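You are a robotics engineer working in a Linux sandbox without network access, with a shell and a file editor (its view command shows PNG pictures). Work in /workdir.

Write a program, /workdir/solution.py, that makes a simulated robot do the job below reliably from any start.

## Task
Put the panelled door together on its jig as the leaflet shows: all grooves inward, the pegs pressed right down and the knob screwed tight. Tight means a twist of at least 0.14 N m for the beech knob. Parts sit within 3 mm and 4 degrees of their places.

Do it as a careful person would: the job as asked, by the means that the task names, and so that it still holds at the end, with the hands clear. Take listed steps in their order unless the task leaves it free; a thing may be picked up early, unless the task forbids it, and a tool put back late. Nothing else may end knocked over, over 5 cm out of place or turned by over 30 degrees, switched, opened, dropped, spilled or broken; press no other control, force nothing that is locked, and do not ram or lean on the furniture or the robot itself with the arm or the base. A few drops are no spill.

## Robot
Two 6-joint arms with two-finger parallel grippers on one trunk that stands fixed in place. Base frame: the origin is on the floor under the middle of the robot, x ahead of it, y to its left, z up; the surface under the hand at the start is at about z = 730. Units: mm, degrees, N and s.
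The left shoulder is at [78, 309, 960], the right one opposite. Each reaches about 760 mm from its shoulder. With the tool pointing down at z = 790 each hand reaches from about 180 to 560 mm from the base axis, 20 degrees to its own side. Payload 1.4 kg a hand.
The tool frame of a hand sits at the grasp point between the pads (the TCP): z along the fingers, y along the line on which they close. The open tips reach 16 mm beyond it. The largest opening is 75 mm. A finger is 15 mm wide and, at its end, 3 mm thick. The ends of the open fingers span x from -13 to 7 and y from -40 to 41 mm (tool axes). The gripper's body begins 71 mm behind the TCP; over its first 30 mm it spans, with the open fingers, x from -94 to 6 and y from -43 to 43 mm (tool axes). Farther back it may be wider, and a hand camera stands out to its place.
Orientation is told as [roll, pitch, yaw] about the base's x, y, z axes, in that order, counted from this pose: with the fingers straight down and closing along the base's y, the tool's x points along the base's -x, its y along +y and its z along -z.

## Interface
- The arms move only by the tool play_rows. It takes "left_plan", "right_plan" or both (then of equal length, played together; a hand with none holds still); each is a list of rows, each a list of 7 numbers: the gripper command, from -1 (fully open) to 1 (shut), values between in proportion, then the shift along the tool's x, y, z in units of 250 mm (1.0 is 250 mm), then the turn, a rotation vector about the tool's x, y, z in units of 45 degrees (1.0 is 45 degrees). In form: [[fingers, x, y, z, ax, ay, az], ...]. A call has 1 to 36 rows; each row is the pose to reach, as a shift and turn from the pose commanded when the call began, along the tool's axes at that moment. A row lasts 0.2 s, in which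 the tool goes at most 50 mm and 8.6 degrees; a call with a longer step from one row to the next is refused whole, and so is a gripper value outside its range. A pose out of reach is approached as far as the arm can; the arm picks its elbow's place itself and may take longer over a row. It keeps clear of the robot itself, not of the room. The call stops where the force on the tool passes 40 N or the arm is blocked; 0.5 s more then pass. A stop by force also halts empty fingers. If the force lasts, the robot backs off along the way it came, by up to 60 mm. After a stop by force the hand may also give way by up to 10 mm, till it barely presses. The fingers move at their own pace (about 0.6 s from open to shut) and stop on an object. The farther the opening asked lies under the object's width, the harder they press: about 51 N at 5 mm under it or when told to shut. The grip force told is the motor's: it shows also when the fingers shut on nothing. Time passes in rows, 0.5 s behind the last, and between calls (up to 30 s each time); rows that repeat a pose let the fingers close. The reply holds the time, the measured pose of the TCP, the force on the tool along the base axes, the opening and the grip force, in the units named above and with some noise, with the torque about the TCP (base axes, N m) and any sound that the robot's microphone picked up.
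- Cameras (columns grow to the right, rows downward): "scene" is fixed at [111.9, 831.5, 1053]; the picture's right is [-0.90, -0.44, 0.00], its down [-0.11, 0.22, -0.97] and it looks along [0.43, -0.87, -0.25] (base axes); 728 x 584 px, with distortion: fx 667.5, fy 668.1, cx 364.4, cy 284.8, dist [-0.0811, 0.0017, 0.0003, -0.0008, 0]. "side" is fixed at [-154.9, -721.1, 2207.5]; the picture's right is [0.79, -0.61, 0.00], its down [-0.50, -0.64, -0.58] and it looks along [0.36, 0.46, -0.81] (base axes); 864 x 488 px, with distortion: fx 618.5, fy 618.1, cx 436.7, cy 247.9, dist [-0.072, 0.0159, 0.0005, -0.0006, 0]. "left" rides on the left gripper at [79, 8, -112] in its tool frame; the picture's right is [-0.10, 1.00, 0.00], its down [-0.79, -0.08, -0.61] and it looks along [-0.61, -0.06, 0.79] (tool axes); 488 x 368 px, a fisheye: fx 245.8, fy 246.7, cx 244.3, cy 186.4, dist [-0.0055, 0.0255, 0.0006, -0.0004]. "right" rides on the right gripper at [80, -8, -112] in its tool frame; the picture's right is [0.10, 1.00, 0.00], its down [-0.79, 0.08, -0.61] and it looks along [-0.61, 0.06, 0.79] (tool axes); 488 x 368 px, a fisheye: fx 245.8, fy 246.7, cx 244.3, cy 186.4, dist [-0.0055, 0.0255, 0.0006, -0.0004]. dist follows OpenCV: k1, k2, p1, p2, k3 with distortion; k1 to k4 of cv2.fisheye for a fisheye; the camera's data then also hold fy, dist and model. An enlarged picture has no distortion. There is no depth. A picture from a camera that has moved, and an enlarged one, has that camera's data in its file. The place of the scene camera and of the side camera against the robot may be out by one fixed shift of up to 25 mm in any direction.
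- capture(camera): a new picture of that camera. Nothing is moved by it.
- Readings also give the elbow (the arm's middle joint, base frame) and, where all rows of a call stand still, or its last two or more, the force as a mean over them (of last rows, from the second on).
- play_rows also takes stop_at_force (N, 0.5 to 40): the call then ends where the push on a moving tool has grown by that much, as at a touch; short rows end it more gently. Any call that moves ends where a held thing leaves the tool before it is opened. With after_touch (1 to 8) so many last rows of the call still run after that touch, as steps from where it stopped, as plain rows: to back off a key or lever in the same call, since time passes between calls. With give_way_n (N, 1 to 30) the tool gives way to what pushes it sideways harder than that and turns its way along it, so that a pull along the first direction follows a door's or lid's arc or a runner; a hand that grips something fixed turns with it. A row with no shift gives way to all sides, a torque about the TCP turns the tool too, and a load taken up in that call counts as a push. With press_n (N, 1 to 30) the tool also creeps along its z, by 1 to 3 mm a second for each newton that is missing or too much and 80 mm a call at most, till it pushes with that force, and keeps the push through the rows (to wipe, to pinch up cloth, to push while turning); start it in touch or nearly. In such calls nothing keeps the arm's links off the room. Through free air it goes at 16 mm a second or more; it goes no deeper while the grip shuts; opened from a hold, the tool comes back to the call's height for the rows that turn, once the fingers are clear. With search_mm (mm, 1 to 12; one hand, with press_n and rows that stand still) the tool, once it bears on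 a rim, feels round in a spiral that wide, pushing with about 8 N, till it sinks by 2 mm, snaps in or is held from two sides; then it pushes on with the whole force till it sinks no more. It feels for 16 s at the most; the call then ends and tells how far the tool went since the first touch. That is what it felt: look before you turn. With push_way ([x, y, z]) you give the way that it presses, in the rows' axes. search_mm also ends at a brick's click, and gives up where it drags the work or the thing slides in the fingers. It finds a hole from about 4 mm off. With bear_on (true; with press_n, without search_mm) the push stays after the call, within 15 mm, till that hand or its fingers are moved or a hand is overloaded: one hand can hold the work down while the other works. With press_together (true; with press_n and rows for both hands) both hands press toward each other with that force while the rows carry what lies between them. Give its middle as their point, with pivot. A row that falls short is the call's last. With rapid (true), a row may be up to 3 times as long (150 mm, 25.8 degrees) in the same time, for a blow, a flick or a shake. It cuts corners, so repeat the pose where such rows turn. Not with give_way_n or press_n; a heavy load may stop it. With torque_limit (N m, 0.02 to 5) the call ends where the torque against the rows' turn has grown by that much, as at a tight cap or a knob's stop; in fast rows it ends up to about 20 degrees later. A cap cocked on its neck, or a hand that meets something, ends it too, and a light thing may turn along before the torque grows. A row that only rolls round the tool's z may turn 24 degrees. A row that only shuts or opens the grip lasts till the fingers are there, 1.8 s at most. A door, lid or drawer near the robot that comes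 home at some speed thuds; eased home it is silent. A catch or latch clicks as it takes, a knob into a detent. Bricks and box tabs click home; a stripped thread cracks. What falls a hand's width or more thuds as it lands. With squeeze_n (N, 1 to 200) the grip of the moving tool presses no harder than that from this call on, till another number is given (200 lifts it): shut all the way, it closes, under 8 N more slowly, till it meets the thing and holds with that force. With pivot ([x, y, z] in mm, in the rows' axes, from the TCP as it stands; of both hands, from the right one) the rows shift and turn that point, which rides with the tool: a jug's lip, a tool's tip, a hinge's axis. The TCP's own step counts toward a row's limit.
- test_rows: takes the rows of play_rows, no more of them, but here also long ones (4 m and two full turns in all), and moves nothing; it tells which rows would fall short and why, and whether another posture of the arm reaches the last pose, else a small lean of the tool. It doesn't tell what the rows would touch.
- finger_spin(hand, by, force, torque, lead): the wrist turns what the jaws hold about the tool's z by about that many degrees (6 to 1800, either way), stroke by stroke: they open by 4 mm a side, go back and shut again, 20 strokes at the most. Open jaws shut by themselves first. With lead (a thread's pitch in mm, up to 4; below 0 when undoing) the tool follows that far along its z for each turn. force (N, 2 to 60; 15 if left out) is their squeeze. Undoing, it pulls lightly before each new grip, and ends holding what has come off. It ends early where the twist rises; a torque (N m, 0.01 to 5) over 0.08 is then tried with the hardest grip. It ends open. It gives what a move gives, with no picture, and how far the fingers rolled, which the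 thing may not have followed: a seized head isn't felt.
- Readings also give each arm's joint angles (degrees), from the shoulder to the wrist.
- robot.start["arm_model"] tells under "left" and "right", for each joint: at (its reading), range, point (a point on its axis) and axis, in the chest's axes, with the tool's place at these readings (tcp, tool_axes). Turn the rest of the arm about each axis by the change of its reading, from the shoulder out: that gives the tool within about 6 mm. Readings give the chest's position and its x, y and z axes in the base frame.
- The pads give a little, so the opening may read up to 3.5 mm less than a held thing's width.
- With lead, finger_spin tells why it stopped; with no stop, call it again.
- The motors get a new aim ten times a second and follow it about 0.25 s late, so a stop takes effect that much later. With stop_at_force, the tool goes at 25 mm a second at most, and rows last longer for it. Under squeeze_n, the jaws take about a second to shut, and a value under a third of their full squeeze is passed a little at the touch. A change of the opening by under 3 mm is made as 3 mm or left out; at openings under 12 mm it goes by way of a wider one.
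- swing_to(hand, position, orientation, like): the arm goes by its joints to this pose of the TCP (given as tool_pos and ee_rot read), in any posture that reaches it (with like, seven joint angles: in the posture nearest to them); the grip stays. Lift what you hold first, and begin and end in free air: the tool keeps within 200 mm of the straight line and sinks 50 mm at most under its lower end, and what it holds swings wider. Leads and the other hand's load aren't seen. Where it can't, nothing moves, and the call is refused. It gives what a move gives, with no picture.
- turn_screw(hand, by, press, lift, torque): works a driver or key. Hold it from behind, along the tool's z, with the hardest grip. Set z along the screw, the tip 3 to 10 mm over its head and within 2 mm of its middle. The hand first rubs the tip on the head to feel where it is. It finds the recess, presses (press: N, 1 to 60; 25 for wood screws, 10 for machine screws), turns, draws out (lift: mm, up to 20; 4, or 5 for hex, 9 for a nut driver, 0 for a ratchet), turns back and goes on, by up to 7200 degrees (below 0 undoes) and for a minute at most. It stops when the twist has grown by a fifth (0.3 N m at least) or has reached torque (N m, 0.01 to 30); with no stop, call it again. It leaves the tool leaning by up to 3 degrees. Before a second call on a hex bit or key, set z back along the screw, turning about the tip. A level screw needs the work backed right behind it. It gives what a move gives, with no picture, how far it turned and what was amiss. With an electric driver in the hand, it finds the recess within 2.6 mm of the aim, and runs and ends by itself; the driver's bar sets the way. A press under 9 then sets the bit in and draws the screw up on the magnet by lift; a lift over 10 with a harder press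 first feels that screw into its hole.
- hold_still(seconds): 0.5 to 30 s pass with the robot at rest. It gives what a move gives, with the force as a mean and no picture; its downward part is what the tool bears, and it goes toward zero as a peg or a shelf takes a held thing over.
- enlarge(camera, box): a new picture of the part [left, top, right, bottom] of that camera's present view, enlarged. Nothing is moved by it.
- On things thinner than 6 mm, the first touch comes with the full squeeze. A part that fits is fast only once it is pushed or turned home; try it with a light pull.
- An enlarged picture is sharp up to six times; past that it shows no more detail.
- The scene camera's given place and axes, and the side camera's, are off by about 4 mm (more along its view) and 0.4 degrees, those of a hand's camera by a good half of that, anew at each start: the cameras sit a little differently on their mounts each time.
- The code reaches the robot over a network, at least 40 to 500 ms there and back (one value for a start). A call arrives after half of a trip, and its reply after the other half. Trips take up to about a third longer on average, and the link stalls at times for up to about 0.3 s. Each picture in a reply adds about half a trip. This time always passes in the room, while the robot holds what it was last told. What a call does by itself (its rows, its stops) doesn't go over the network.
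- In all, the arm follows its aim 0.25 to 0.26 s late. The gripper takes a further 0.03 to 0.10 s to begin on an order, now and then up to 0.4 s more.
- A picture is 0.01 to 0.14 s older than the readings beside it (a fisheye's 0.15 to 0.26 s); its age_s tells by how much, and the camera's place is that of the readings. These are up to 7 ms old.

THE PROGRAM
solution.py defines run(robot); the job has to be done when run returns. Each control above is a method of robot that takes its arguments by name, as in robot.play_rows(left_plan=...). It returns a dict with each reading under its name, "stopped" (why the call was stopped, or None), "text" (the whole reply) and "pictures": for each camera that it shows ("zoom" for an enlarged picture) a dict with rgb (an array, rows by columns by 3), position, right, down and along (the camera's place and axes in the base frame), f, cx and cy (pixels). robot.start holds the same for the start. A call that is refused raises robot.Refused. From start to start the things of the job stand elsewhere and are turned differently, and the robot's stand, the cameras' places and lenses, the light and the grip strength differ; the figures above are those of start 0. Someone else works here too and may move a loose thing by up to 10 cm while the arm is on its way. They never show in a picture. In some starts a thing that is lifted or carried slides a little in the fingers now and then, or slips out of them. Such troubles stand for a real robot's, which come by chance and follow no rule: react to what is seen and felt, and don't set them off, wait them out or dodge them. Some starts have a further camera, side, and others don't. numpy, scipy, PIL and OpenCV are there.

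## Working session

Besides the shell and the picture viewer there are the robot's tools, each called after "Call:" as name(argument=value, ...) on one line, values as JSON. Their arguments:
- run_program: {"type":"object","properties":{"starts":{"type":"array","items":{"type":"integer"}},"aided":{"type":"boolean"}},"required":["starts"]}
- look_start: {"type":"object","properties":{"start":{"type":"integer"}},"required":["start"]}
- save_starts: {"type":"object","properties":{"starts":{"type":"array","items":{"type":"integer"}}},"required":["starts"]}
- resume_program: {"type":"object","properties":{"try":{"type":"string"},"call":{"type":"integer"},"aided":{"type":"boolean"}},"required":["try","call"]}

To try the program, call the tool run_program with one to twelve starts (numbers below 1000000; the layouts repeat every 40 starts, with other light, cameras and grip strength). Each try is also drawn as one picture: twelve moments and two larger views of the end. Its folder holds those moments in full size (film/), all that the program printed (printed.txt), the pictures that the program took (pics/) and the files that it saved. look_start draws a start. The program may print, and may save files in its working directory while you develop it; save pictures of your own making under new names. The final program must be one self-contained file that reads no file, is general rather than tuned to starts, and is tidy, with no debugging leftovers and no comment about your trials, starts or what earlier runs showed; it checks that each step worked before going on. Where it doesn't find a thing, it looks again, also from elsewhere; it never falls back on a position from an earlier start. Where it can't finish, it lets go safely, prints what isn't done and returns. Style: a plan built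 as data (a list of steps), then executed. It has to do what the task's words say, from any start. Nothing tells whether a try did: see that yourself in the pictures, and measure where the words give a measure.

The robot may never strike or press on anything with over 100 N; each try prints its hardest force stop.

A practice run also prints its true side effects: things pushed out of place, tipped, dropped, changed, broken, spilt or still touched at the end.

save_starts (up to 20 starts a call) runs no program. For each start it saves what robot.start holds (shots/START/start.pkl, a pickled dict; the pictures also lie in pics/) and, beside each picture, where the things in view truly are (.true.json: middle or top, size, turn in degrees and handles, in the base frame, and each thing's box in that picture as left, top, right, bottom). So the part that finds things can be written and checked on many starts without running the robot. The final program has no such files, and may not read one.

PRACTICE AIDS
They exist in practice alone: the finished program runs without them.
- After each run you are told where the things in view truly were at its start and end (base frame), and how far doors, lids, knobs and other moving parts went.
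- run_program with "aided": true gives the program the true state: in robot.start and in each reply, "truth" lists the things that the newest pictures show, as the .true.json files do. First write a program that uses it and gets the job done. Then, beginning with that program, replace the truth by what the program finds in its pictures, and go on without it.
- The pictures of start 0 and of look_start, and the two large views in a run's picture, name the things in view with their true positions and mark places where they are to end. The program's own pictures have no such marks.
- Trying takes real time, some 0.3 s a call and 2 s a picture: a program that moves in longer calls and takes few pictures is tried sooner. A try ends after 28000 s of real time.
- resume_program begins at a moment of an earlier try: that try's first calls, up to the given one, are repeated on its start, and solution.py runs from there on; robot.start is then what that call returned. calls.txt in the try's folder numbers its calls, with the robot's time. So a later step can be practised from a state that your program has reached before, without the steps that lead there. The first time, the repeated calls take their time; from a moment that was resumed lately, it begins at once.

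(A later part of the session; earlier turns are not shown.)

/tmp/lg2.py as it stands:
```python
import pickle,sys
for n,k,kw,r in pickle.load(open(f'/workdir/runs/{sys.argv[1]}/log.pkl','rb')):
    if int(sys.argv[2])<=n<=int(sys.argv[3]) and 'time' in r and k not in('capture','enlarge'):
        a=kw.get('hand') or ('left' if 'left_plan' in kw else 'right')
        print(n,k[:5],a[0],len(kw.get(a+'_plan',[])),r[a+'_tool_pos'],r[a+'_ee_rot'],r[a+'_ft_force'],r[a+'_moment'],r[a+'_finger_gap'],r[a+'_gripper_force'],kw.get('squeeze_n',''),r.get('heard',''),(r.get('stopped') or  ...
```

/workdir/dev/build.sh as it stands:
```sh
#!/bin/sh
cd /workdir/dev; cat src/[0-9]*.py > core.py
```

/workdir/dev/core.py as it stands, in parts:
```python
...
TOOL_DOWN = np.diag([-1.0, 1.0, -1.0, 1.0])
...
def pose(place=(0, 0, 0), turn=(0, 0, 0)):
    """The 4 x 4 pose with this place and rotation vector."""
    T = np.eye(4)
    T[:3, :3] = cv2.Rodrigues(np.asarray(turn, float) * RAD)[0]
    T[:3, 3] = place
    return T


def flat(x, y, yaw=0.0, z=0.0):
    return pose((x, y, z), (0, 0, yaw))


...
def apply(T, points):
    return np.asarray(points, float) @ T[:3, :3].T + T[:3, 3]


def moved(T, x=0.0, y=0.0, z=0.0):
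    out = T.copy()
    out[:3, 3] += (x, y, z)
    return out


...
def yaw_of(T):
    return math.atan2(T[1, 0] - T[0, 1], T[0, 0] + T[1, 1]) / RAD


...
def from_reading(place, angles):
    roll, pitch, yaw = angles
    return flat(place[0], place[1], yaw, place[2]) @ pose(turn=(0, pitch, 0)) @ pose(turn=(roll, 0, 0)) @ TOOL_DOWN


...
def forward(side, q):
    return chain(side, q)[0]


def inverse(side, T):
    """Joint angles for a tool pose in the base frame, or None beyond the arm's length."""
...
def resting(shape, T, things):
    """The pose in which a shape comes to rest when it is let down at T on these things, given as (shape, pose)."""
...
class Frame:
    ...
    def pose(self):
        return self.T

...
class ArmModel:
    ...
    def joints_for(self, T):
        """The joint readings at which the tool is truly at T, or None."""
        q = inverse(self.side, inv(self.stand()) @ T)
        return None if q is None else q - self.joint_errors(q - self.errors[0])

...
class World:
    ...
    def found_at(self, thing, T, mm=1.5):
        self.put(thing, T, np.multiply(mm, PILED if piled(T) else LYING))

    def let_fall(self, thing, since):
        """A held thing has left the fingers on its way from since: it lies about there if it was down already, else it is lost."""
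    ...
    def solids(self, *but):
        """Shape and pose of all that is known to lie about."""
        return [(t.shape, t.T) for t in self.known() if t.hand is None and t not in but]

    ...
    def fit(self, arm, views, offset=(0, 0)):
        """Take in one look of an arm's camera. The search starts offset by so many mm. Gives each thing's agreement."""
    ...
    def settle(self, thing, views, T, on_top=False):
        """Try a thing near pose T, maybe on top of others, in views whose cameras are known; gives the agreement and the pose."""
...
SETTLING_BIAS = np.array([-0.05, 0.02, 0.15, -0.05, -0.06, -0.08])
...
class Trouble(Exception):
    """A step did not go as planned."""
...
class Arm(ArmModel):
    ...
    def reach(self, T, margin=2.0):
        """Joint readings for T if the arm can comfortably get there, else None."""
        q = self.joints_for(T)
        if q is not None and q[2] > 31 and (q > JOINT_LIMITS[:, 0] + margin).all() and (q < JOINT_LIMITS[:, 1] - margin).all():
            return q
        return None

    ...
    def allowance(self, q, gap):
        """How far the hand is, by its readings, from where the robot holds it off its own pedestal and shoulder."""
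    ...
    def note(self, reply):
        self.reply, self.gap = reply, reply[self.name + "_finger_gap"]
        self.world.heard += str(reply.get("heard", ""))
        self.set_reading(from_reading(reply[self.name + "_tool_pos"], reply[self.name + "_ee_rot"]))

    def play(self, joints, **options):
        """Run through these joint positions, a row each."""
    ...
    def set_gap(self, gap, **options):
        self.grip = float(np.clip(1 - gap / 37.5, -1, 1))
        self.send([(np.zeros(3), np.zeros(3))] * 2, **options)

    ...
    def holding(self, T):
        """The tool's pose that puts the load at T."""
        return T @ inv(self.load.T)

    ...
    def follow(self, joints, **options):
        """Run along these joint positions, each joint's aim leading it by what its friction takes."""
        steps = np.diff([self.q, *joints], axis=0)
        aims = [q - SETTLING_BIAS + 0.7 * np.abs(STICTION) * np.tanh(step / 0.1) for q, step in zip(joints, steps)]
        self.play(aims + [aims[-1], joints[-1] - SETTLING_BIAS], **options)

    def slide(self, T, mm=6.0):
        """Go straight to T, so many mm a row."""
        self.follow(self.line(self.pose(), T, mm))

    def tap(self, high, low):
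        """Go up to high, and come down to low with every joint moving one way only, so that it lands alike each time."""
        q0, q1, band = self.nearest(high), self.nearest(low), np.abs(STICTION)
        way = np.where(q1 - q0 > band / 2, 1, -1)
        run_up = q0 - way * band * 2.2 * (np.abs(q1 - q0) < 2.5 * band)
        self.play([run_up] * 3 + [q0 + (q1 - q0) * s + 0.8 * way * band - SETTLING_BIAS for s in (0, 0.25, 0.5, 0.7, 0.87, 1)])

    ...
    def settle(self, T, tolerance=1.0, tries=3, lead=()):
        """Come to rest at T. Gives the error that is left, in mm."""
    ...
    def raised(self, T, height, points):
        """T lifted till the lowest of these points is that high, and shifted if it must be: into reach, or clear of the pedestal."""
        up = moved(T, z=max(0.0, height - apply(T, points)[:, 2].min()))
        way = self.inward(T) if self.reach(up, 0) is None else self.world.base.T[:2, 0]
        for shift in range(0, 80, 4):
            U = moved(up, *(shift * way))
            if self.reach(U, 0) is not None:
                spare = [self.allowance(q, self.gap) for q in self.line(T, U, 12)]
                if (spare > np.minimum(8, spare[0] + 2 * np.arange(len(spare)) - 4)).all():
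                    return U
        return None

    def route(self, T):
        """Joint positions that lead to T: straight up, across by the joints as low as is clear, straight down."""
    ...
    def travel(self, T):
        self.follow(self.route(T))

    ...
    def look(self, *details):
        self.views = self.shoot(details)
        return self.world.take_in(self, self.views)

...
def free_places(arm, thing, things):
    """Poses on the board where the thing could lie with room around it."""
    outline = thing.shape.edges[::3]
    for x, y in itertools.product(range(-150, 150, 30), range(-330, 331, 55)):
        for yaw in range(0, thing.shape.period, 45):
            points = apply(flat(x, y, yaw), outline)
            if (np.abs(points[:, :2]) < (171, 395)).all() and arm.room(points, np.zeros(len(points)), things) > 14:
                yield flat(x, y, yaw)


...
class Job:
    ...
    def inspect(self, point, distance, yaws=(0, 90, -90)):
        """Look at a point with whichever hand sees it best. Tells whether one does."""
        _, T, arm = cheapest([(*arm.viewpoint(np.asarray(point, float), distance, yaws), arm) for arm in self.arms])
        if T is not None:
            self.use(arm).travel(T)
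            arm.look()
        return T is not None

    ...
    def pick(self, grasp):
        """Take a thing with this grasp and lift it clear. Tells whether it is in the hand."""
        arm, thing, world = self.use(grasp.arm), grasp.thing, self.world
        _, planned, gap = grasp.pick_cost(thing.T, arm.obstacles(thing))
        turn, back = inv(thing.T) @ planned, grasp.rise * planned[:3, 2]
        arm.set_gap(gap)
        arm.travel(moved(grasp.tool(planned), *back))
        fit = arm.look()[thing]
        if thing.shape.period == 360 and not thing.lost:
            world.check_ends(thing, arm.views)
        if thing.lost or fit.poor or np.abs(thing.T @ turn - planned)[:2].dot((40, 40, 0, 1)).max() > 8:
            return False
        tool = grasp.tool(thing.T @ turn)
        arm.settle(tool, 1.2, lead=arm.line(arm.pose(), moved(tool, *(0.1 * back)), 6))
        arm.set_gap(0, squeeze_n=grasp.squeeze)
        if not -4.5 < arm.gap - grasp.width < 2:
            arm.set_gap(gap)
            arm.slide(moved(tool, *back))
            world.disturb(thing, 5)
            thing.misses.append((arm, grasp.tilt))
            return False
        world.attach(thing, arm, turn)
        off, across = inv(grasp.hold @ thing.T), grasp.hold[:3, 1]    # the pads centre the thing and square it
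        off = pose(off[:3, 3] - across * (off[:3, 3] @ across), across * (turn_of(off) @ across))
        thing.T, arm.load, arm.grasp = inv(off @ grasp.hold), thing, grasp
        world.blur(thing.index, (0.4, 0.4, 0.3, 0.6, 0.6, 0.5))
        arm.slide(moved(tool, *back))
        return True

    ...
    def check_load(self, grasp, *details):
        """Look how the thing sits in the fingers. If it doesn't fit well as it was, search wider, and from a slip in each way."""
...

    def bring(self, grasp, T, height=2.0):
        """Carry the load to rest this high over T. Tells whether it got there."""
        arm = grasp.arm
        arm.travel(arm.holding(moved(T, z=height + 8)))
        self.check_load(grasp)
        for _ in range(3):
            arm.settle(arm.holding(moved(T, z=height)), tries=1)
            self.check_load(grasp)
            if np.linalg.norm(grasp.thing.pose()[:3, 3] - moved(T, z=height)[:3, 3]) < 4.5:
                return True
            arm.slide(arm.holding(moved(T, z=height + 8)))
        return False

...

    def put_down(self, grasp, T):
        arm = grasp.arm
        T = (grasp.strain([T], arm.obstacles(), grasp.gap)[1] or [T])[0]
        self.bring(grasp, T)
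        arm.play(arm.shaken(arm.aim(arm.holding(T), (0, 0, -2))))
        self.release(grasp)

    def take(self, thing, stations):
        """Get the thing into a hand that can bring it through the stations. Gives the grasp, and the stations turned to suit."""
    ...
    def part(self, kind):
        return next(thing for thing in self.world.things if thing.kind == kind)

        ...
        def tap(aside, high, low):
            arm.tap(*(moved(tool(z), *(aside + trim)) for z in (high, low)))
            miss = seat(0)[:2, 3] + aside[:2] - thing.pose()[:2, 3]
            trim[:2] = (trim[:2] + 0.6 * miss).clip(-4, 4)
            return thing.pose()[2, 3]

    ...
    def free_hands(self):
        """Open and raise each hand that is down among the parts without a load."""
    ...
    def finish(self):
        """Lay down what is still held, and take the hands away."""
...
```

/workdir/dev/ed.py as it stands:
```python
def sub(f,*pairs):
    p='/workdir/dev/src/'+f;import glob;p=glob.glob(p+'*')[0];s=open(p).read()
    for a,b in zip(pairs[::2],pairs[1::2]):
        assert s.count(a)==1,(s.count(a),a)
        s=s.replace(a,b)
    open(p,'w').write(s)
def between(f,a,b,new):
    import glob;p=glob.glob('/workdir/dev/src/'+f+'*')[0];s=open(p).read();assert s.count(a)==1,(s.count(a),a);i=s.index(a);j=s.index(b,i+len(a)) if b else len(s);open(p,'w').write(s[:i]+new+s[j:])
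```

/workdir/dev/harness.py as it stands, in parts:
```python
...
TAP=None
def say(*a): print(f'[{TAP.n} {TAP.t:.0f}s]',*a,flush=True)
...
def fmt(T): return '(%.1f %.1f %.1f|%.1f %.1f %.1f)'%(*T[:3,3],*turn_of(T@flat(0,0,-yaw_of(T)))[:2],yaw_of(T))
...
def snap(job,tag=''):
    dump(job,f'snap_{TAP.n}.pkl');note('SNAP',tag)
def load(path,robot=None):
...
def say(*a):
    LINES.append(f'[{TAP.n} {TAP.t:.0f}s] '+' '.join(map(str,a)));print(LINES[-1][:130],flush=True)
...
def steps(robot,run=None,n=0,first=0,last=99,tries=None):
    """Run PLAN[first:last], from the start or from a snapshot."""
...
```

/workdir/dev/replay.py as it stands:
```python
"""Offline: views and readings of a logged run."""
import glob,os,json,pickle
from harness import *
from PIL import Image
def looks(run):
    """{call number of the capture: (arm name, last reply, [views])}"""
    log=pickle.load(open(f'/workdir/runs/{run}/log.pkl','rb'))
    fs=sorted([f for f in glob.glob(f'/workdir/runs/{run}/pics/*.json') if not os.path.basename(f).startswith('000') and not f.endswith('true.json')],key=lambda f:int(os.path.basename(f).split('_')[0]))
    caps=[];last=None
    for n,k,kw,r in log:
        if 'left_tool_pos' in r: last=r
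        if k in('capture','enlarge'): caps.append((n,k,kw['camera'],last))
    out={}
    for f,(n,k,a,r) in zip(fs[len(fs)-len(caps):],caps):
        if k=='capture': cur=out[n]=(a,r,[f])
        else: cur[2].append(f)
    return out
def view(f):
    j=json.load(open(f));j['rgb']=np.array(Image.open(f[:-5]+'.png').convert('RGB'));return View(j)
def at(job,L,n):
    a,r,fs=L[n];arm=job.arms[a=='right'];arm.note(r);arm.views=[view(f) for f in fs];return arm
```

```bash
cd /workdir; cat > /tmp/t22.py <<'E'
import sys;sys.path.insert(0,'/workdir/dev')
from replay import *
job=load('/workdir/runs/046_start277/snap_0.pkl')
for a in job.arms:
    print(a.name,a.q.round(),fmt(a.pose()@TOOL_DOWN),forward(a.side,a.q)[:3,3].round(),a.allowance(a.q,a.gap),a.reach(a.pose(),0))
import glob
for f in sorted(glob.glob('/workdir/shots/*/start.pkl'),key=lambda s:int(s.split('/')[-2])):
    s=pickle.load(open(f,'rb'));o=f.split('/')[-2]
    for n,side in(('left',1),('right',-1)):
        q=inverse(side,from_reading(s[n+'_tool_pos'],s[n+'_ee_rot']));a=job.arms[side<0]
        al=a.allowance(q,75)
        if al<25 or q[2]<45: print(o,n,s[n+'_tool_pos'],q.round(),round(al))
E
OMP_NUM_THREADS=1 python3 /tmp/t22.py; sed -n '/===== 11/,$p' runs/046_start263/trace.txt | cut -c1-170 | head -75
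```

```text
left [-16.   7. 100.  74.  90. -16.] (-83.2 426.3 223.6|-0.7 3.1 -0.6) [303. 385. 972.] 98.31344640383412 [-16.44   6.57  99.63  74.37  90.17 -16.44]
right [-2.  4. 88. 88. 90. -2.] (-84.0 -260.5 282.4|2.5 -4.8 -2.1) [ 301. -308. 1034.] 75.19649474594596 None
[363 909s] ===== 11 knob stile
[363 909s] > push end rail at[-90.6 142.3] by[ 0.  -2.3]
[367 923s]  look l (-87.1 172.8 43.7|-0.1 -0.1 0.2) corr [0.5 0.3 0.2] er:44/0.95/0.9 F(-11.7 141.6 -0.0|0.0 0.0 179.2) [-1.6  1.3 -0.3] 0.0
[373 936s]  look l (-87.6 173.3 46.2|0.3 0.0 0.1) corr [ 0.1  0.  -0.1] er:45/0.93/0.7 F(-11.1 140.2 -0.0|0.0 0.0 179.3) [-0.4 -0.1 -1.3] 0.0
[373 936s] < push True
[373 936s] > push middle rail at[-90.4  28.5] by[ 0.  -2.5]
[376 944s]  look l (-91.1 56.9 43.1|-0.1 0.1 -89.9) corr [-0.   0.3 -0.4] mr:47/0.96/0.9 sp:21/0.52/0.5 F(-11.6 27.6 0.0|0.0 0.0 -0.7) [0.1 0.  0. ] 0.0
[382 958s]  look l (-90.8 56.6 45.8|0.9 0.0 -89.8) corr [-1.  -0.9 -0.2] mr:48/0.96/0.9 F(-11.5 27.3 0.0|0.0 0.0 -0.3) [-0.3 -0.6 -0.1] 0.0
[382 958s] < push True
[382 958s] > push middle rail at[-90.5  27.7] by[ 0.  -1.7]
[385 962s]  look l (-89.9 53.9 42.4|-0.0 -0.2 -90.1) corr [-0.1 -0.   0.3] mr:47/0.98/1.0 F(-11.6 27.2 0.0|0.0 0.0 -0.3) [-0.2  0.2  0.7] 0.0
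[392 978s]  look l (-90.2 55.9 46.6|0.7 -0.0 -90.0) corr [-0.6 -0.4 -0.2] mr:48/0.98/1.0 F(-11.6 26.9 0.0|0.0 0.0 -0.0) [-0.2 -0.9  0.4] 0.0
[392 978s] < push True
[392 978s] > push end rail at[-90.8 141.1] by[ 0.  -1.1]
[395 986s]  look l (-87.8 171.9 41.6|0.2 0.2 0.0) corr [-0.4  0.   0. ] er:44/0.93/0.9 F(-11.6 140.9 -0.0|0.0 0.0 179.7) [-0.1  0.  -0.6] 0.0
[403 1002s]  look l (-87.3 172.2 46.2|0.4 -0.1 -0.2) corr [0.6 0.3 0.1] er:46/0.93/0.8 F(-11.3 139.8 -0.0|0.0 0.0 -179.9) [ 0.  -0.5  0.4] 0.0
[403 1002s] < push True
[403 1002s] > push end rail at[ -90.3 -138.8] by[ 0.  -1.2]
[407 1016s]  look r (-89.7 -111.3 42.2|-0.0 0.2 90.0) corr [-0.5  0.3  0.1] er:69/0.97/0.9 lm:57/0.77/0.5 F(-11.6 -139.4 0.0|0.0 0.0 -0.3) [-0.5 -0.7 -0.3] 0.0
[413 1030s]  look r (-90.1 -108.7 44.3|-0.1 0.2 90.2) corr [-0.4 -0.2 -0.2] er:70/0.97/0.9 lm:62/0.76/0.5 F(-11.8 -139.8 -0.0|0.0 0.0 0.1) [-0.2  0.  -0.2] 0.0
[413 1030s] < push True
[413 1030s] > pick knob stile right off26 tilt-16
[416 1038s]  look r (144.6 28.1 67.3|14.2 -8.2 60.4) corr [-2.7  1.2 -0.6] ks:50/1.00/1.0 lm:17/0.53/0.1 F(146.6 0.1 0.0|0.0 0.0 90.1) [-1.  -0.1  0.1] 26.0
[421 1053s] < pick True
[422 1053s]  look r (147.0 25.8 66.0|14.3 -8.4 60.1) corr [-0.6 -0.3 -0. ] ks:55/0.89/0.9 lm:18/0.56/0.1 L(143.2 -1.0 22.0|-0.6 -0.3 90.1) [-2.9 -1.7 -1.3] 4.5
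[424 1059s]  look r (-118.8 26.6 56.2|15.1 -8.5 59.9) corr [-0.6 -0.6 -0.2] ks:79/0.63/0.0 L(-122.5 0.9 11.5|0.9 -0.6 90.4) [-0.8 -1.5 -1.9] 4.5
[424 1059s]  look r (-118.8 26.6 56.2|15.1 -8.5 59.9) corr [-0.6 -0.6 -0.2] ks:79/0.97/1.0 L(-119.9 3.5 16.2|0.5 -0.1 90.3) [-0.8 -1.5 -1.9] 4.5
[426 1064s]  look r (-120.7 27.0 53.9|15.1 -9.3 59.9) corr [0.1 0.2 0.3] ks:79/0.96/0.9 L(-121.0 4.1 15.2|0.4 -0.7 90.5) [-1.4 -2.1  6.1] 4.6
[429 1069s]  look r (-121.4 27.1 53.2|15.3 -9.4 59.5) corr [-0.2  0.2  0.2] ks:80/0.96/0.9 L(-121.6 4.3 15.4|0.4 -0.8 90.4) [-1.8 -0.7  7.8] 4.6
[432 1074s]  look r (-121.4 27.4 52.9|15.6 -9.5 59.0) corr [-0.1  0.1  0.2] ks:83/0.94/0.9 L(-121.6 4.7 15.3|0.4 -0.8 90.4) [-1.6 -1.5  9.2] 4.6
[433 1077s] knob stile: the knob stile does not come down at its place. Trying again.
[433 1077s] > put_down knob stile right off26 tilt-16
[435 1080s]  look r (-119.8 31.6 55.4|15.6 -8.9 59.0) corr [-0.3 -0.1 -0.1] ks:83/0.96/1.0 L(-120.2 8.9 16.0|0.5 0.1 91.5) [-0.8 -1.2  3. ] 4.5
[437 1084s]  look r (-121.3 32.3 53.9|16.0 -9.3 58.3) corr [-0.5  0.4  0. ] ks:83/0.95/0.9 L(-121.8 9.6 15.2|0.4 -0.0 90.8) [-2.7 -0.3  8.9] 4.6
[440 1089s]  look r (-121.4 32.5 53.4|16.6 -9.6 58.1) corr [-0.3  0.3  0.1] ks:83/0.94/0.9 L(-121.9 9.8 15.2|0.3 -0.1 90.9) [-2.2 -1.8  7.2] 4.6
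[443 1095s]  look r (-121.2 32.8 53.3|17.3 -9.6 57.7) corr [-0.2  0.2  0.2] ks:84/0.93/0.9 L(-121.7 10.1 15.3|0.4 0.0 91.0) [-3.1 -2.6  8.1] 4.7
[445 1100s] > release knob stile right off26 tilt-16
[449 1105s]  look r (-121.4 32.6 74.8|17.8 -10.0 57.3) corr [ 0.3 -1.1 -0.6] ks:100/0.56/0.0 F(-123.8 12.8 0.0|0.0 0.0 90.6) [ 0.  -0.1  0.1] 25.7
[449 1105s] > push middle rail at[-91.   27.2] by[ 0.  -1.2]
[452 1112s]  look r (-90.0 51.9 43.9|0.3 -0.0 89.7) corr [ 0.4 -0.9  0.6] ks:65/0.82/0.5 mr:45/0.76/0.6 lm:30/0.63/0.3 sm:51/0.76/0.5 F(-12.0 27.0 0.0|0.0 0.0 -0.3) [-0.2
[458 1126s]  look r (-91.0 52.8 42.0|-0.5 0.1 90.0) corr [ 0.3 -0.1 -0.1] ks:63/0.71/0.3 mr:25/0.88/0.8 lm:31/0.74/0.5 F(-13.3 26.3 0.0|0.0 0.0 -0.0) [ 0.2 -0.5  0. ] 0.0
[458 1126s] < push True
[458 1126s] > pick knob stile right off26 tilt0
[461 1137s]  look r (-122.6 39.3 59.9|-0.1 -0.1 1.0) corr [ 0.   0.2 -0.2] ks:187/0.35/0.1 lm:44/0.64/0.3 F(-123.4 12.8 0.0|0.0 0.0 90.5) [-0.9 -0.2 -0.9] 26.0
[461 1137s] < pick False
[461 1137s] > pick knob stile right off26 tilt0
[464 1144s]  look r (-122.5 39.6 59.8|-0.1 -0.1 0.5) corr [ 0.1 -0.3 -0.3] ks:187/0.36/0.1 lm:42/0.71/0.5 F(-123.6 12.8 0.0|0.0 0.0 90.4) [-0.7  0.1  0.1] 26.0
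[464 1144s] < pick False
[464 1144s] > pick knob stile right off26 tilt0
[467 1152s]  look r (-122.7 39.8 59.9|0.0 0.1 0.5) corr [ 0.  -0.  -0.1] ks:187/0.38/0.1 lm:42/0.69/0.4 F(-123.6 12.7 0.0|0.0 0.0 90.4) [ 0.9 -0.4 -0.8] 26.0
[467 1152s] < pick False
[467 1152s] > pick knob stile right off26 tilt0
[470 1159s]  look r (-122.7 39.7 59.5|-0.1 -0.0 0.5) corr [ 0.1 -0.  -0.2] ks:187/0.35/0.1 er:108/0.93/0.2 lm:42/0.74/0.5 F(-123.7 12.8 0.0|0.0 0.0 90.4) [ 0.2 -0.5  0.3]
[470 1159s] < pick False
[470 1159s] > pick knob stile right off26 tilt0
[473 1167s]  look r (-122.6 39.4 59.5|-0.0 -0.0 0.4) corr [-0.   0.1  0. ] ks:187/0.39/0.1 er:108/0.94/0.2 lm:42/0.74/0.5 F(-123.7 12.8 0.0|0.0 0.0 90.4) [ 0.  -0.9  0.9]
[473 1167s] < pick False
[473 1167s] > pick knob stile right off26 tilt0
[476 1174s]  look r (-122.7 39.4 59.5|-0.1 -0.0 0.4) corr [ 0.2 -0.2 -0.1] ks:187/0.37/0.1 er:108/0.94/0.2 lm:42/0.69/0.4 F(-123.8 12.8 0.0|0.0 0.0 90.4) [-0.1  0.2  1. ]
[476 1174s] < pick False
[476 1174s] > pick knob stile right off26 tilt0
[479 1181s]  look r (-122.5 39.2 59.6|-0.1 0.0 0.4) corr [-0.1  0.1 -0.1] ks:188/0.38/0.1 er:108/0.93/0.2 lm:42/0.71/0.5 F(-123.8 12.8 0.0|0.0 0.0 90.3) [0.6 0.1 0.7] 26.
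[479 1181s] < pick False
[479 1181s] > pick knob stile right off26 tilt0
[482 1189s]  look r (-122.5 39.2 59.6|-0.1 0.0 0.4) corr [ 0.3 -0.1  0. ] ks:188/0.36/0.1 er:108/0.94/0.2 lm:42/0.67/0.4 F(-123.8 12.8 0.0|0.0 0.0 90.3) [ 0.8 -0.6  0.8] 
[482 1189s] < pick False
[482 1189s] knob stile: the knob stile could not be taken. Trying again.
[488 1208s]  look l (11.7 81.5 138.6|-0.4 -0.4 0.1) corr [ 0.2 -0.1  0.7] ks:70/0.64/0.0 F(-123.8 12.8 0.0|0.0 0.0 90.4) [-0.2 -0.7 -0.1] 0.0
[491 1222s]  look r (31.2 -85.9 134.5|0.3 9.2 -0.1) corr [ 1.4 -0.2  0.5] ks:80/0.53/0.3 F(-124.0 12.7 0.0|0.0 0.0 90.4) [ 0.1 -0.1  0.8] 36.0
[491 1222s] > push end rail at[ -90.6 -138.7] by[ 0.  -1.3]
[494 1230s]  look r (-92.2 -113.9 41.7|-0.2 0.7 89.9) corr [-0.6 -0.6  0.2] ks:57/0.61/0.2 er:67/0.91/0.8 lm:67/0.78/0.6 F(-11.7 -139.5 0.0|0.0 0.0 -0.7) [0.  0.6 0. ] 0.
[500 1244s]  look r (-91.2 -109.0 44.2|-0.2 0.2 89.8) corr [-0.2 -0.6 -0.3] ks:61/0.59/0.1 er:69/0.87/0.6 F(-11.9 -139.5 0.0|0.0 0.0 -0.2) [ 0.   0.3 -0.3] 0.0
[500 1244s] < push True
[500 1244s] > push end rail at[-90.6 141.2] by[ 0.  -1.2]
[504 1259s]  look l (-86.1 170.8 42.5|-0.2 -0.2 0.1) corr [ 0.3  0.4 -0.1] ks:125/0.41/0.0 er:45/0.87/0.7 F(-11.5 141.0 0.0|0.0 0.0 179.9) [-0.7  0.3  0.6] 0.0
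```

```bash
cd /workdir; sed -n '/===== 12/,$p' runs/046_start278/trace.txt | cut -c1-170 | head -12; OMP_NUM_THREADS=1 python3 /tmp/lg2.py 046_start278 380 388 | cut -c1-150; cat dev/src/3_vision.py
```

```text
[378 848s] ===== 12 left peg of the knob stile
[378 848s] > pick peg left off0 tilt0
[381 858s]  look l (-124.9 -203.3 66.6|-0.2 -0.2 45.2) corr [ 1.4  1.5 -0.3] p:22/1.00/1.0 F(-128.0 -205.0 2.0|0.0 0.0 0.0) [-0.8  0.3 -0.7] 30.5
[386 870s]   !! play_rows stopped in row 6 (left hand): the held thing left the tool None
[387 872s] left peg of the knob stile: the peg slipped out of the fingers. Trying again.
[391 879s]  look l (8.2 81.4 132.7|0.6 0.2 -0.0) corr [ 0.  -0.3  0.2] p:0/0.00/0.0 F(-127.4 -205.6 0.0|0.0 0.0 45.0) [ 0.1 -0.4  0. ] 0.0
[395 892s]  look r (10.3 -84.1 142.2|0.4 -0.2 -0.3) corr [ 0.6 -0.7  1.1] p:0/0.00/0.0 F(-127.4 -205.6 0.0|0.0 0.0 45.0) [-1.1 -1.3 -0.2] 0.0
[397 898s]  look r (-121.3 -247.0 147.7|9.8 0.1 -89.6) corr [-0.2 -0.3  0.1] p:0/0.00/0.0 F(-127.4 -205.6 0.0|0.0 0.0 45.0) [ 1.3  0.8 -0.3] 0.0
[399 904s]  look r (-85.7 -199.0 147.2|0.1 9.7 -0.5) corr [ 1.6  0.2 -0.4] p:0/0.00/0.0 F(-127.4 -205.6 0.0|0.0 0.0 45.0) [ 0.3 -0.8  0.2] 0.0
[401 911s]  look r (-8.1 -303.1 213.6|-0.2 0.5 90.4) corr [-0.5  1.2 -0. ] p:0/0.00/0.0 F(-127.4 -205.6 0.0|0.0 0.0 45.0) [0.5 0.5 0.9] 0.0
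[403 915s]  look r (-5.9 -143.9 210.6|11.8 -0.4 89.7) corr [ 0.4 -0.8  0.1] p:0/0.00/0.0 F(-127.4 -205.6 0.0|0.0 0.0 45.0) [-0.8 -0.7 -0.8] 0.0
[406 927s]  look l (10.6 102.0 214.4|-0.1 -0.5 90.1) corr [-0.4  0.5  0.5] p:0/0.00/0.0 F(-127.4 -205.6 0.0|0.0 0.0 45.0) [-0.1  0.2 -0.2] 0.0
380 play_ l 27 [260.3, -146.4, 823.5] [1.5, 2.5, 46.8] [-0.8, 0.3, -0.7] [0.0, -0.03, 0.02] 30.5 0.0   
382 play_ l 16 [256.1, -149.6, 796.9] [1.6, 2.6, 46.6] [0.9, -0.1, -0.2] [0.01, -0.06, 0.01] 30.5 0.0   
383 play_ l 11 [258.3, -147.3, 792.8] [1.9, 2.4, 46.6] [-0.4, 0.2, -1.0] [0.01, -0.02, 0.01] 30.5 0.1   
384 play_ l 11 [257.2, -146.9, 795.1] [1.9, 2.3, 46.6] [-0.2, 1.6, 0.1] [-0.03, -0.01, 0.0] 30.5 0.0   
385 play_ l 2 [258.1, -148.5, 795.1] [1.6, 2.4, 46.6] [0.2, 0.5, 0.3] [-0.03, -0.02, 0.01] 8.4 58.5 200  
386 play_ l 7 [257.9, -145.7, 817.0] [2.3, 2.1, 46.7] [-0.9, 0.1, -1.7] [-0.05, 0.02, 0.0] 0.0 39.4   stopped in row 6 (left
387 play_ l 5 [257.0, -145.8, 816.4] [2.4, 2.1, 46.6] [0.2, 0.3, 0.1] [0.0, 0.0, -0.01] 0.0 38.8   
388 swing l 0 [256.8, -145.9, 816.4] [2.4, 2.1, 46.6] [0.9, -0.2, -0.2] [-0.03, -0.03, 0.02] 0.0 39.0   

# ------------------------------------------------------------------ pictures

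class View:
    """One picture with its lens, and the part of it that the hand's own gripper leaves free."""

    def __init__(self, picture):
        self.rgb = picture["rgb"]
        self.size = np.array(self.rgb.shape[1::-1])
        self.f = np.array([picture["f"], picture.get("fy", picture["f"])])
        self.centre = np.array([picture["cx"], picture["cy"]])
        self.fisheye = picture.get("model") == "fisheye"
        self.dist = np.array(picture.get("dist", [0, 0, 0, 0]), float)
        u, _, v = np.linalg.svd(np.array([picture["right"], picture["down"], picture["along"]], float).T)
        self.given = pose(picture["position"])
        self.given[:3, :3] = u @ v
        self.wood = self.rgb.astype(np.float32) @ np.float32([0.9, 0.3, -0.45])
        self.free = np.ones(self.rgb.shape[:2], np.uint8)
        self.camera, self.contrast = self.given, 20.0

    def bend(self, angle):
        a2, k = angle * angle, self.dist
        return 1 + a2 * (k[0] + a2 * (k[1] + a2 * (k[2] + a2 * k[3])))

    def project(self, points):
        if self.fisheye:
            r = np.hypot(points[:, 0], points[:, 1]) + 1e-9
            angle = np.arctan2(r, points[:, 2])
            scale = angle * self.bend(angle) / r
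        else:
            scale = 1 / np.maximum(points[:, 2], 1.0)
            scale *= 1 + self.dist[0] * np.minimum((points[:, :2] ** 2).sum(1) * scale ** 2, 1.5)
        return points[:, :2] * scale[:, None] * self.f + self.centre

    def rays(self, pixels):
        u = (pixels - self.centre) / self.f
        if not self.fisheye:
            return unit(np.c_[u, np.ones(len(u))])
        angle = r = np.hypot(*u.T) + 1e-9
        for _ in range(5):
            angle = r / self.bend(angle)
        return np.c_[u * (np.sin(angle) / r)[:, None], np.cos(angle)]

    def shows(self, points, margin=4, masked=True):
        """Pixels of points in the camera's frame, and which of them are in sight."""
        px = self.project(points)
        ok = (points[:, 2] > 0.42 * np.linalg.norm(points, axis=1)) & ((px > margin) & (px < self.size - 1 - margin)).all(1)
        if masked:
            ok[ok] = self.free[px[ok, 1].round().astype(int), px[ok, 0].round().astype(int)] > 0
        return px, ok

    def hide_gripper(self, mount, gap):
        slabs = [np.r_[a, b] for sign in (-1, 1) for c in [finger_corners(gap, sign)] for a, b in zip(c, c[1:])]
        slabs += [np.array(list(itertools.product((-94, 8), (y, y + 23), (-59, -100)))) for y in (-46, -23, 0, 23)]
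        for corners in slabs:
            hull = cv2.convexHull(self.project(apply(inv(mount), corners)).clip(-5000, 5000).round().astype(np.int32))
            cv2.fillConvexPoly(self.free, hull, 0)
        self.free = cv2.erode(self.free, np.ones((3, 3), np.uint8), iterations=int(2 + self.f[0] / 130))

    def sample(self, image, pixels):
        p = pixels.astype(np.float32)
        return cv2.remap(image, p[..., 0], p[..., 1], cv2.INTER_CUBIC, borderMode=cv2.BORDER_REPLICATE)

    def edge_profiles(self, pixels, normals, reach):
        """Steps along each normal, and by how many percent the picture gets lighter across each step."""
        steps = np.arange(-reach - 1.25, reach + 1.3, 0.5)
        along = np.c_[normals[:, 1], -normals[:, 0]]
        line = pixels[:, None] + steps[:, None] * normals[:, None]
        level = sum(self.sample(self.wood, line + k * along[:, None]) for k in (-1.3, 0, 1.3)) / 3
        return (steps[3:] + steps[:-3]) / 2, (level[:, 3:] - level[:, :-3]) * 100 / (level.mean(1, keepdims=True).clip(0) + 15)


def plan_map(views, grid, screens, board=None):
    """The pictures laid on a level grid of points: 1 where it is light, -1 where dark, 0 where unseen.

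    Where the board's points are given, light means lighter than the board nearby, which holds in a shadow too.
    """
    total, weight = np.zeros(grid.shape[:2], np.float32), np.full(grid.shape[:2], 1e-9, np.float32)
    for view in views:
        local = apply(inv(view.camera), grid.reshape(-1, 3))
        px, ok = view.shows(local)
        steep = (view.camera[2, 3] - grid[0, 0, 2]) / np.linalg.norm(local, axis=1)
        ok &= steep > (0 if board is None else 0.7)
        ok[ok] = cast(screens, view.camera[:3, 3], unit(local[ok]) @ view.camera[:3, :3].T)[2] < 0
        if ok.sum() > 500:
            seen = ok.reshape(total.shape)
            level = np.maximum(view.sample(view.wood, px.clip(-1e4, 1e4).reshape(*total.shape, 2)), 0) + 5
            if board is None:
                dark, light = np.percentile(level[seen], (8, 95))
                signed = 4 * (level - dark) / max(light - dark, 0.6 * dark) - 2
            else:
                ground = np.where(seen, cv2.blur(level, (3, 3)), np.float32(999)) * board
                signed = (np.log(level / (cv2.morphologyEx(ground, cv2.MORPH_OPEN, np.ones((35, 35))) + 1)) - 0.5) / 0.25 * board
            w = seen * steep.reshape(total.shape) ** 10
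            total += w * signed.clip(-1, 1)
            weight += w
    return total / weight


def level_grid(xs, ys, z, step):
    x, y = np.meshgrid(np.arange(*xs, step), np.arange(*ys, step), indexing="ij")
    return np.dstack([x, y, np.full(x.shape, float(z))])


def footprint(shape, T, grid, grow=0.0):
    """Which grid points lie under the shape at pose T."""
    p = apply(inv(T), grid.reshape(-1, 3))[:, None, :2]
    inside = (p > shape.boxes[:, :2, 0] - grow) & (p < shape.boxes[:, :2, 1] + grow)
    return inside.all(2).any(1).reshape(grid.shape[:2])


def best_match(image, grid, radius, yaws, zones):
    """The score and pose at which a pattern fits the plan map best.

    zones(patch, T) gives, for the pattern at pose T, pairs of a sign (1 for light) and the patch's points in that zone.
    """
    step = grid[1, 0, 0] - grid[0, 0, 0]
    half = step * math.ceil(radius / step)
    patch = level_grid((-half, half + 1), (-half, half + 1), 0, step)
    found = []
    for yaw in yaws:
        pattern = zones(patch, flat(0, 0, yaw))
        kernel = sum(sign * zone / zone.sum() for sign, zone in pattern) / len(pattern)
        score = cv2.filter2D(image, -1, kernel.astype(np.float32), borderType=cv2.BORDER_CONSTANT)
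        i, j = np.unravel_index(score.argmax(), score.shape)
        found.append((score[i, j], flat(*grid[i, j, :2], yaw)))
    return max(found, key=lambda match: match[0])


def board_zones(patch, T):
    """Light table beside the board, dark between its ends, the light stile and fence, the dark work area."""
    x, y, _ = apply(inv(T), patch).transpose(2, 0, 1)
    y = np.abs(y)
    return [(1, (np.abs(x) < 150) & (y > 405) & (y < 445)), (-1, (np.abs(x) < 170) & (y > 330) & (y < 398)),
            (1, (x > 178) & (x < 210) & (y < 400)), (1, (x > 50) & (x < 100) & (y < 170)),
            (-1, (x > -170) & (x < 45) & (y < 170)), (-1, (x > 0) & (x < 45) & (y < 170)),
            (-1, (x > 40) & (x < 170) & (y > 176) & (y < 205))]


def likely_places(shape, image, grid):
    """The poses at which the plan map best shows a light footprint of this shape within a dark rim."""
    def zones(patch, T):
        return [(1, footprint(shape, T, patch)), (-1, footprint(shape, T, patch, 10) & ~footprint(shape, T, patch, 2))]

    untried = np.ones(image.shape, bool)
    for _ in range(3):
        score, T = best_match(image * untried, grid, shape.length / 2 + 20, [0] if shape.round else range(0, 180, 5), zones)
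        if score > 0.3:
            untried &= ~footprint(shape, T, grid)
            yield T


def box_hits(boxes, origin, ways):
    """For each ray and box the distance to it (inf for a miss) and the axis of the face that is hit."""
    t = (boxes - origin[:, None]) / np.where(np.abs(ways) < 1e-9, 1e-9, ways)[:, None, :, None]
    near, far = np.minimum(t[..., 0], t[..., 1]), np.maximum(t[..., 0], t[..., 1]).min(2)
    enter = near.max(2)
    return np.where((enter < far) & (enter > 0), enter, np.inf), near.argmax(2)


def cast(things, origin, ways, skip=None):
    """Distance, tone and index of what each ray meets first; beyond the board lies the light table.

    With skip, that thing is left out and the holes count too: this gives the background of its outline.
    """
    depth, tone, which = np.full(len(ways), np.inf), np.full(len(ways), TOP), np.full(len(ways), -1)
    for k, thing in enumerate(things):
        if k == skip:
            continue
        back = inv(thing.pose())
        start, local = apply(back, origin), ways @ back[:3, :3].T
        i = np.nonzero(box_hits(thing.shape.bounds[None], start, local)[0][:, 0] < depth)[0]
        reach, axis = box_hits(thing.shape.boxes, start, local[i])
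        box, row = reach.argmin(1), np.arange(len(i))
        nearer = reach[row, box] < depth[i]
        i, box, row = i[nearer], box[nearer], row[nearer]
        depth[i], which[i] = reach[row, box], k
        tone[i] = thing.shape.tones[box, (axis[row, box] == 2).astype(int)]
        for *middle, radius in thing.shape.holes if skip is not None else ():
            tone[i[np.linalg.norm(start + local[i] * depth[i, None] - middle, axis=1) < radius + 1.5]] = UNSURE
    return depth, tone, which


class Edges:
    """Edge points of one body in one view, with picture normals that point from dark to light.

    Sharp points lie right against the dark; the others have a side face of unknown brightness beside them.
    """

    def __init__(self, view, body, points, normals, sharp):
        self.view, self.body, self.points, self.normals, self.sharp = view, body, points, normals, sharp
        self.found = self.strength = None

    def linearise(self):
        """Pixels, their change along the normals for a twist of the body, and pixels per mm."""
        world = apply(self.body.pose(), self.points)
        local = apply(inv(self.view.camera), world)
        px = self.view.project(local)
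        slope = np.stack([((self.view.project(local + 0.01 * axis) - px) * self.normals).sum(1) / 0.01
                          for axis in self.view.camera[:3, :3]], 1)
        return px, np.c_[slope, np.cross(world, slope)], np.linalg.norm(slope, axis=1)

    def search(self, reach):
        px = self.view.project(apply(inv(self.view.camera) @ self.body.pose(), self.points))
        steps, rise = self.view.edge_profiles(px, self.normals, reach)
        k = (rise * np.exp(-0.4 * (steps / reach) ** 2))[:, 1:-1].argmax(1) + 1
        before, peak, after = (rise[np.arange(len(k)), k + d] for d in (-1, 0, 1))
        offset = 0.25 * (before - after) / np.minimum(before - 2 * peak + after, -1e-6)
        self.found = (px * self.normals).sum(1) + steps[k] + offset.clip(-0.5, 0.5)
        self.strength = np.where(np.abs(offset) < 0.5, peak, 0)


def picture_normals(view, local, ways):
    along = unit(view.project(local + 0.1 * ways) - view.project(local))
    return np.c_[-along[:, 1], along[:, 0]]


def seen_at(view, things, pixels, skip=None):
    return cast(things, view.camera[:3, 3], view.rays(pixels) @ view.camera[:3, :3].T, skip)[:2]


def box_edges(view, things, wanted):
    """The edges of the wanted things where the camera should see a light top against something darker."""
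    pieces = []
    for k, thing in enumerate(things):
        if thing in wanted and not thing.shape.round:
            T = inv(view.camera) @ thing.pose()
            local = apply(T, thing.shape.edges)
            px, ok = view.shows(local)
            normals = picture_normals(view, local[ok], thing.shape.edge_ways[ok] @ T[:3, :3].T)
            pieces.append((np.full(ok.sum(), k), thing.shape.edges[ok], np.linalg.norm(local[ok], axis=1), normals, px[ok]))
    if not pieces:
        return []
    owner, points, distance, normals, px = map(np.concatenate, zip(*pieces))
    (depth0, tone0), (depth1, tone1) = (seen_at(view, things, px + offset * normals) for offset in (-0.04, 0.04))
    on_edge = np.minimum(np.abs(depth0 - distance), np.abs(depth1 - distance)) < 1.2
    dark, light = np.minimum(tone0, tone1), np.maximum(tone0, tone1)
    normals *= np.sign(tone1 - tone0)[:, None]
    i = np.nonzero(on_edge & (dark >= 0) & (dark < TOP) & (light == TOP))[0]
    below, above = (seen_at(view, things, px[i] + offset * normals[i])[1] for offset in (-2.5, 2.5))
    sharp = np.zeros(len(owner), bool)
    sharp[i] = (below == DARK) & (dark[i] == DARK)
    i = i[(above == TOP) & (below != TOP)]
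    return [Edges(view, things[k], points[j], normals[j], sharp[j]) for k in np.unique(owner[i]) for j in [i[owner[i] == k]]]


def marked_edges(view, things, body, points, ways, outward, tone, skip=None, masked=True):
    """Outline points of something of this tone that show against the opposite tone."""
    T = inv(view.camera) @ body.pose()
    local = apply(T, points)
    px, ok = view.shows(local, masked=masked)
    normals = picture_normals(view, local, ways @ T[:3, :3].T)
    normals *= np.sign(((view.project(local + 0.1 * outward @ T[:3, :3].T) - px) * normals).sum(1))[:, None]
    for offset in (0.3, 3.0):
        depth, behind = seen_at(view, things, px + offset * normals, skip)
        ok &= (behind == TOP - tone) & (depth > np.linalg.norm(local, axis=1) - 1.5 * offset - 1)
    return [Edges(view, body, points[ok], normals[ok] * (1 if tone == DARK else -1), ok[ok])] if ok.any() else []


def round_outline(shape, eye):
    """Points, directions and outward normals of the outline of a turned part seen from eye."""
    axis = unit(np.array([0, 0, shape.height / 2]) - eye)
    a = unit(np.cross(axis, (0.6, 0.8, 0.01)))
    rays = shape.skin - eye
    plane = np.c_[rays @ a, rays @ np.cross(axis, a)] / (rays @ axis)[:, None]
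    loop = shape.skin[cv2.convexHull((plane * 1000).astype(np.float32), returnPoints=False).ravel()]
    ways = np.roll(loop, -1, 0) - loop
    run = np.r_[0, np.cumsum(np.linalg.norm(ways, axis=1))]
    at = np.arange(0, run[-1], 2.0)
    k = np.searchsorted(run, at, "right") - 1
    at, k = (v[(loop[k, 2] > shape.waist) == (loop[k, 2] + ways[k, 2] > shape.waist)] for v in (at, k))
    points = loop[k] + unit(ways[k]) * (at - run[k])[:, None]
    outward = unit(np.cross(ways[k], points - eye))
    return points, unit(ways[k]), outward * np.sign((outward * (points - loop.mean(0))).sum(1))[:, None]


def expected_edges(view, things, wanted):
    edges = box_edges(view, things, wanted)
    for k, thing in enumerate(things):
        if thing in wanted and thing.shape.round:
            outline = round_outline(thing.shape, apply(inv(thing.pose()), view.camera[:3, 3]))
            lit = (outline[2][:, 2] < 0.1) | (thing.hand is None) | (thing.shape.tone == DARK)    # the hand shades the top
            edges += marked_edges(view, things, thing, *(v[lit] for v in outline), thing.shape.tone, skip=k)
        elif thing in wanted and thing.shape.holes:
            points = np.concatenate([ring(r, z, 16, x, y) for x, y, z, r in thing.shape.holes])
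            outward = np.tile(ring(1, 0), (len(thing.shape.holes), 1))
            edges += marked_edges(view, things, thing, points, np.cross((0, 0, 1), outward), outward, DARK)
    return edges


def finger_edges(view, things, hand):
    points, ways, outward = [], [], []
    for sign, (line, out) in itertools.product((-1, 1), zip(FINGER_OUTLINES, (-1, 1))):
        ends = np.array(line, float) * (1, sign, 1)
        points.append(np.linspace(*ends, 8))
        ways.append(np.tile(unit(ends[1] - ends[0]), (8, 1)))
        outward.append(np.tile((0, sign * out, 0), (8, 1)))
    return marked_edges(view, things, hand, *map(np.concatenate, (points, ways, outward)), DARK, masked=False)
```

```bash
cd /workdir; cat > /tmp/e4.py <<'E'
import sys;sys.path.insert(0,'/workdir/dev')
from ed import *
sub('5','''        up = moved(T, z=max(0.0, height - apply(T, points)[:, 2].min()))
''','''        up = moved(T, z=height - apply(T, points)[:, 2].min())
        if up[2, 3] <= T[2, 3] and self.joints_for(T) is not None:
            return T
''')
sub('6','range(-150, 150, 30)','range(-150, 151, 30)')
between('7','    def bring(self','    def put_down(','''    def bring(self, grasp, T):
        """Carry the load over T, clear of the parts around it, and lower it till it is almost down. Tells whether it got there."""
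        arm, load, high, low = grasp.arm, grasp.thing, moved(T, z=15), moved(T, z=2)
        arm.travel(arm.holding(high))
        for _ in range(3):
            self.check_load(grasp)
            if np.linalg.norm((load.pose() - high)[:2, 3]) > 2:
                arm.settle(arm.holding(high), tries=1)
            arm.settle(arm.holding(low), tries=1)
            self.check_load(grasp)
            if np.linalg.norm((load.pose() - low)[:3, 3]) < 4.5:
                return True
            arm.slide(moved(arm.pose(), z=13))
        return False

    def release(self, grasp, room=20.0):
        """Let go of the load, which lies on something, draw the hand up and look at it."""
        arm, thing = grasp.arm, grasp.thing
        arm.play([arm.q - SETTLING_BIAS] * 2)
        T = thing.pose()
        arm.set_gap(min(75, grasp.width + room), squeeze_n=200)
        arm.load = None
        self.world.found_at(thing, flat(*T[:2, 3], yaw_of(T)) if T[2, 3] < 7 else resting(thing.shape, T, self.world.solids()))
        arm.slide(moved(arm.pose(), z=grasp.rise), 4)
        return arm.look()[thing]

''')
sub('7','''        if thing.lost or fit.poor or np.abs(thing.T @ turn - planned)[:2].dot((40, 40, 0, 1)).max() > 8:
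            return False
''','''        if fit.poor and not thing.lost:
            thing.lost, thing.trail = True, [thing.T]
            thing.misses.append((arm, grasp.tilt))
        if thing.lost or np.abs(thing.T @ turn - planned)[:2].dot((40, 40, 0, 1)).max() > 8:
            return False
''')
E
python3 /tmp/e4.py; sh dev/build.sh; grep -n "release(" dev/core.py | cut -c1-120
cat > dev/drops.py <<'E'
"""Dev only: let go of things in mid carry to see where they end."""
from harness import *
def drop(job,thing,stations,rng,row=None):
    grasp,turned=job.take(thing,stations);arm=grasp.arm
    way=arm.route(arm.holding(moved(turned[0],z=0)))
    k=row if row is not None else int(rng.integers(2,max(3,min(len(way),18))))
    since=thing.pose();send=arm.send
    def opened(steps,**o):
        rows=[[1.0 if i<k else 0.2,*(np.divide(s,250).tolist()),*(np.divide(t,45).tolist())] for i,(s,t) in enumerate(steps[:k+3])]
        arm.note(arm.robot.play_rows(**{arm.name+'_plan':rows}));arm.command=arm.other.command=None
        arm.load=None;job.world.let_fall(thing,since);raise Trouble('dropped')
    arm.send=opened
    try: arm.follow(way)
    except Trouble: pass
    del arm.send
    say('dropped',thing.kind,'row',k,'of',len(way),'hand',fmt(arm.pose()@TOOL_DOWN))
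def truth(job,kinds=('peg','knob')):
    import harness
    inb=job.world.base.T
    return [t for t in harness.TAP.truth if any(k==t['name'].split()[-1] for k in kinds)]
E
cat > solution.py <<'E'
import sys;sys.path.insert(0,'/workdir/dev')
from drops import *
def run(robot):
    r=tap(robot,378);job=load('/workdir/runs/046_start278/snap_378.pkl',r);rng=np.random.default_rng(1)
    try:
        pegs=[t for t in job.world.things if t.kind=='peg']
        for peg,(x,y),row in zip(pegs,((-90,138),(66,138),(-90,-138),(66,-138)),(12,8,3,7)):
            drop(job,peg,[flat(x,y,0,34),flat(x,y,0,14)],rng,row)
            job.free_hands();job.inspect((*peg.T[:2,3],10),260,(90,-90,0));say(r.truth and [(t.get('name'),t.get('middle')) for t in r.truth if 'peg' in str(t.get('name'))])
        knob=job.part('knob');drop(job,knob,[flat(-93,26,0,46),flat(-93,26,0,23)],rng,8);job.free_hands()
        for spot in ((0,-305),(0,-100),(0,100),(-100,-110),(-100,-330)): job.inspect((*spot,10),290,(90,-90,0))
        snap(job);print(r.truth[-1])
    finally: finish()
E
```

```text
1718:    def release(self, grasp, room=20.0):
1734:        self.release(grasp)
1827:        self.release(grasp, 12)
1891:            self.release(grasp, 20 if held_home else 9)
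```

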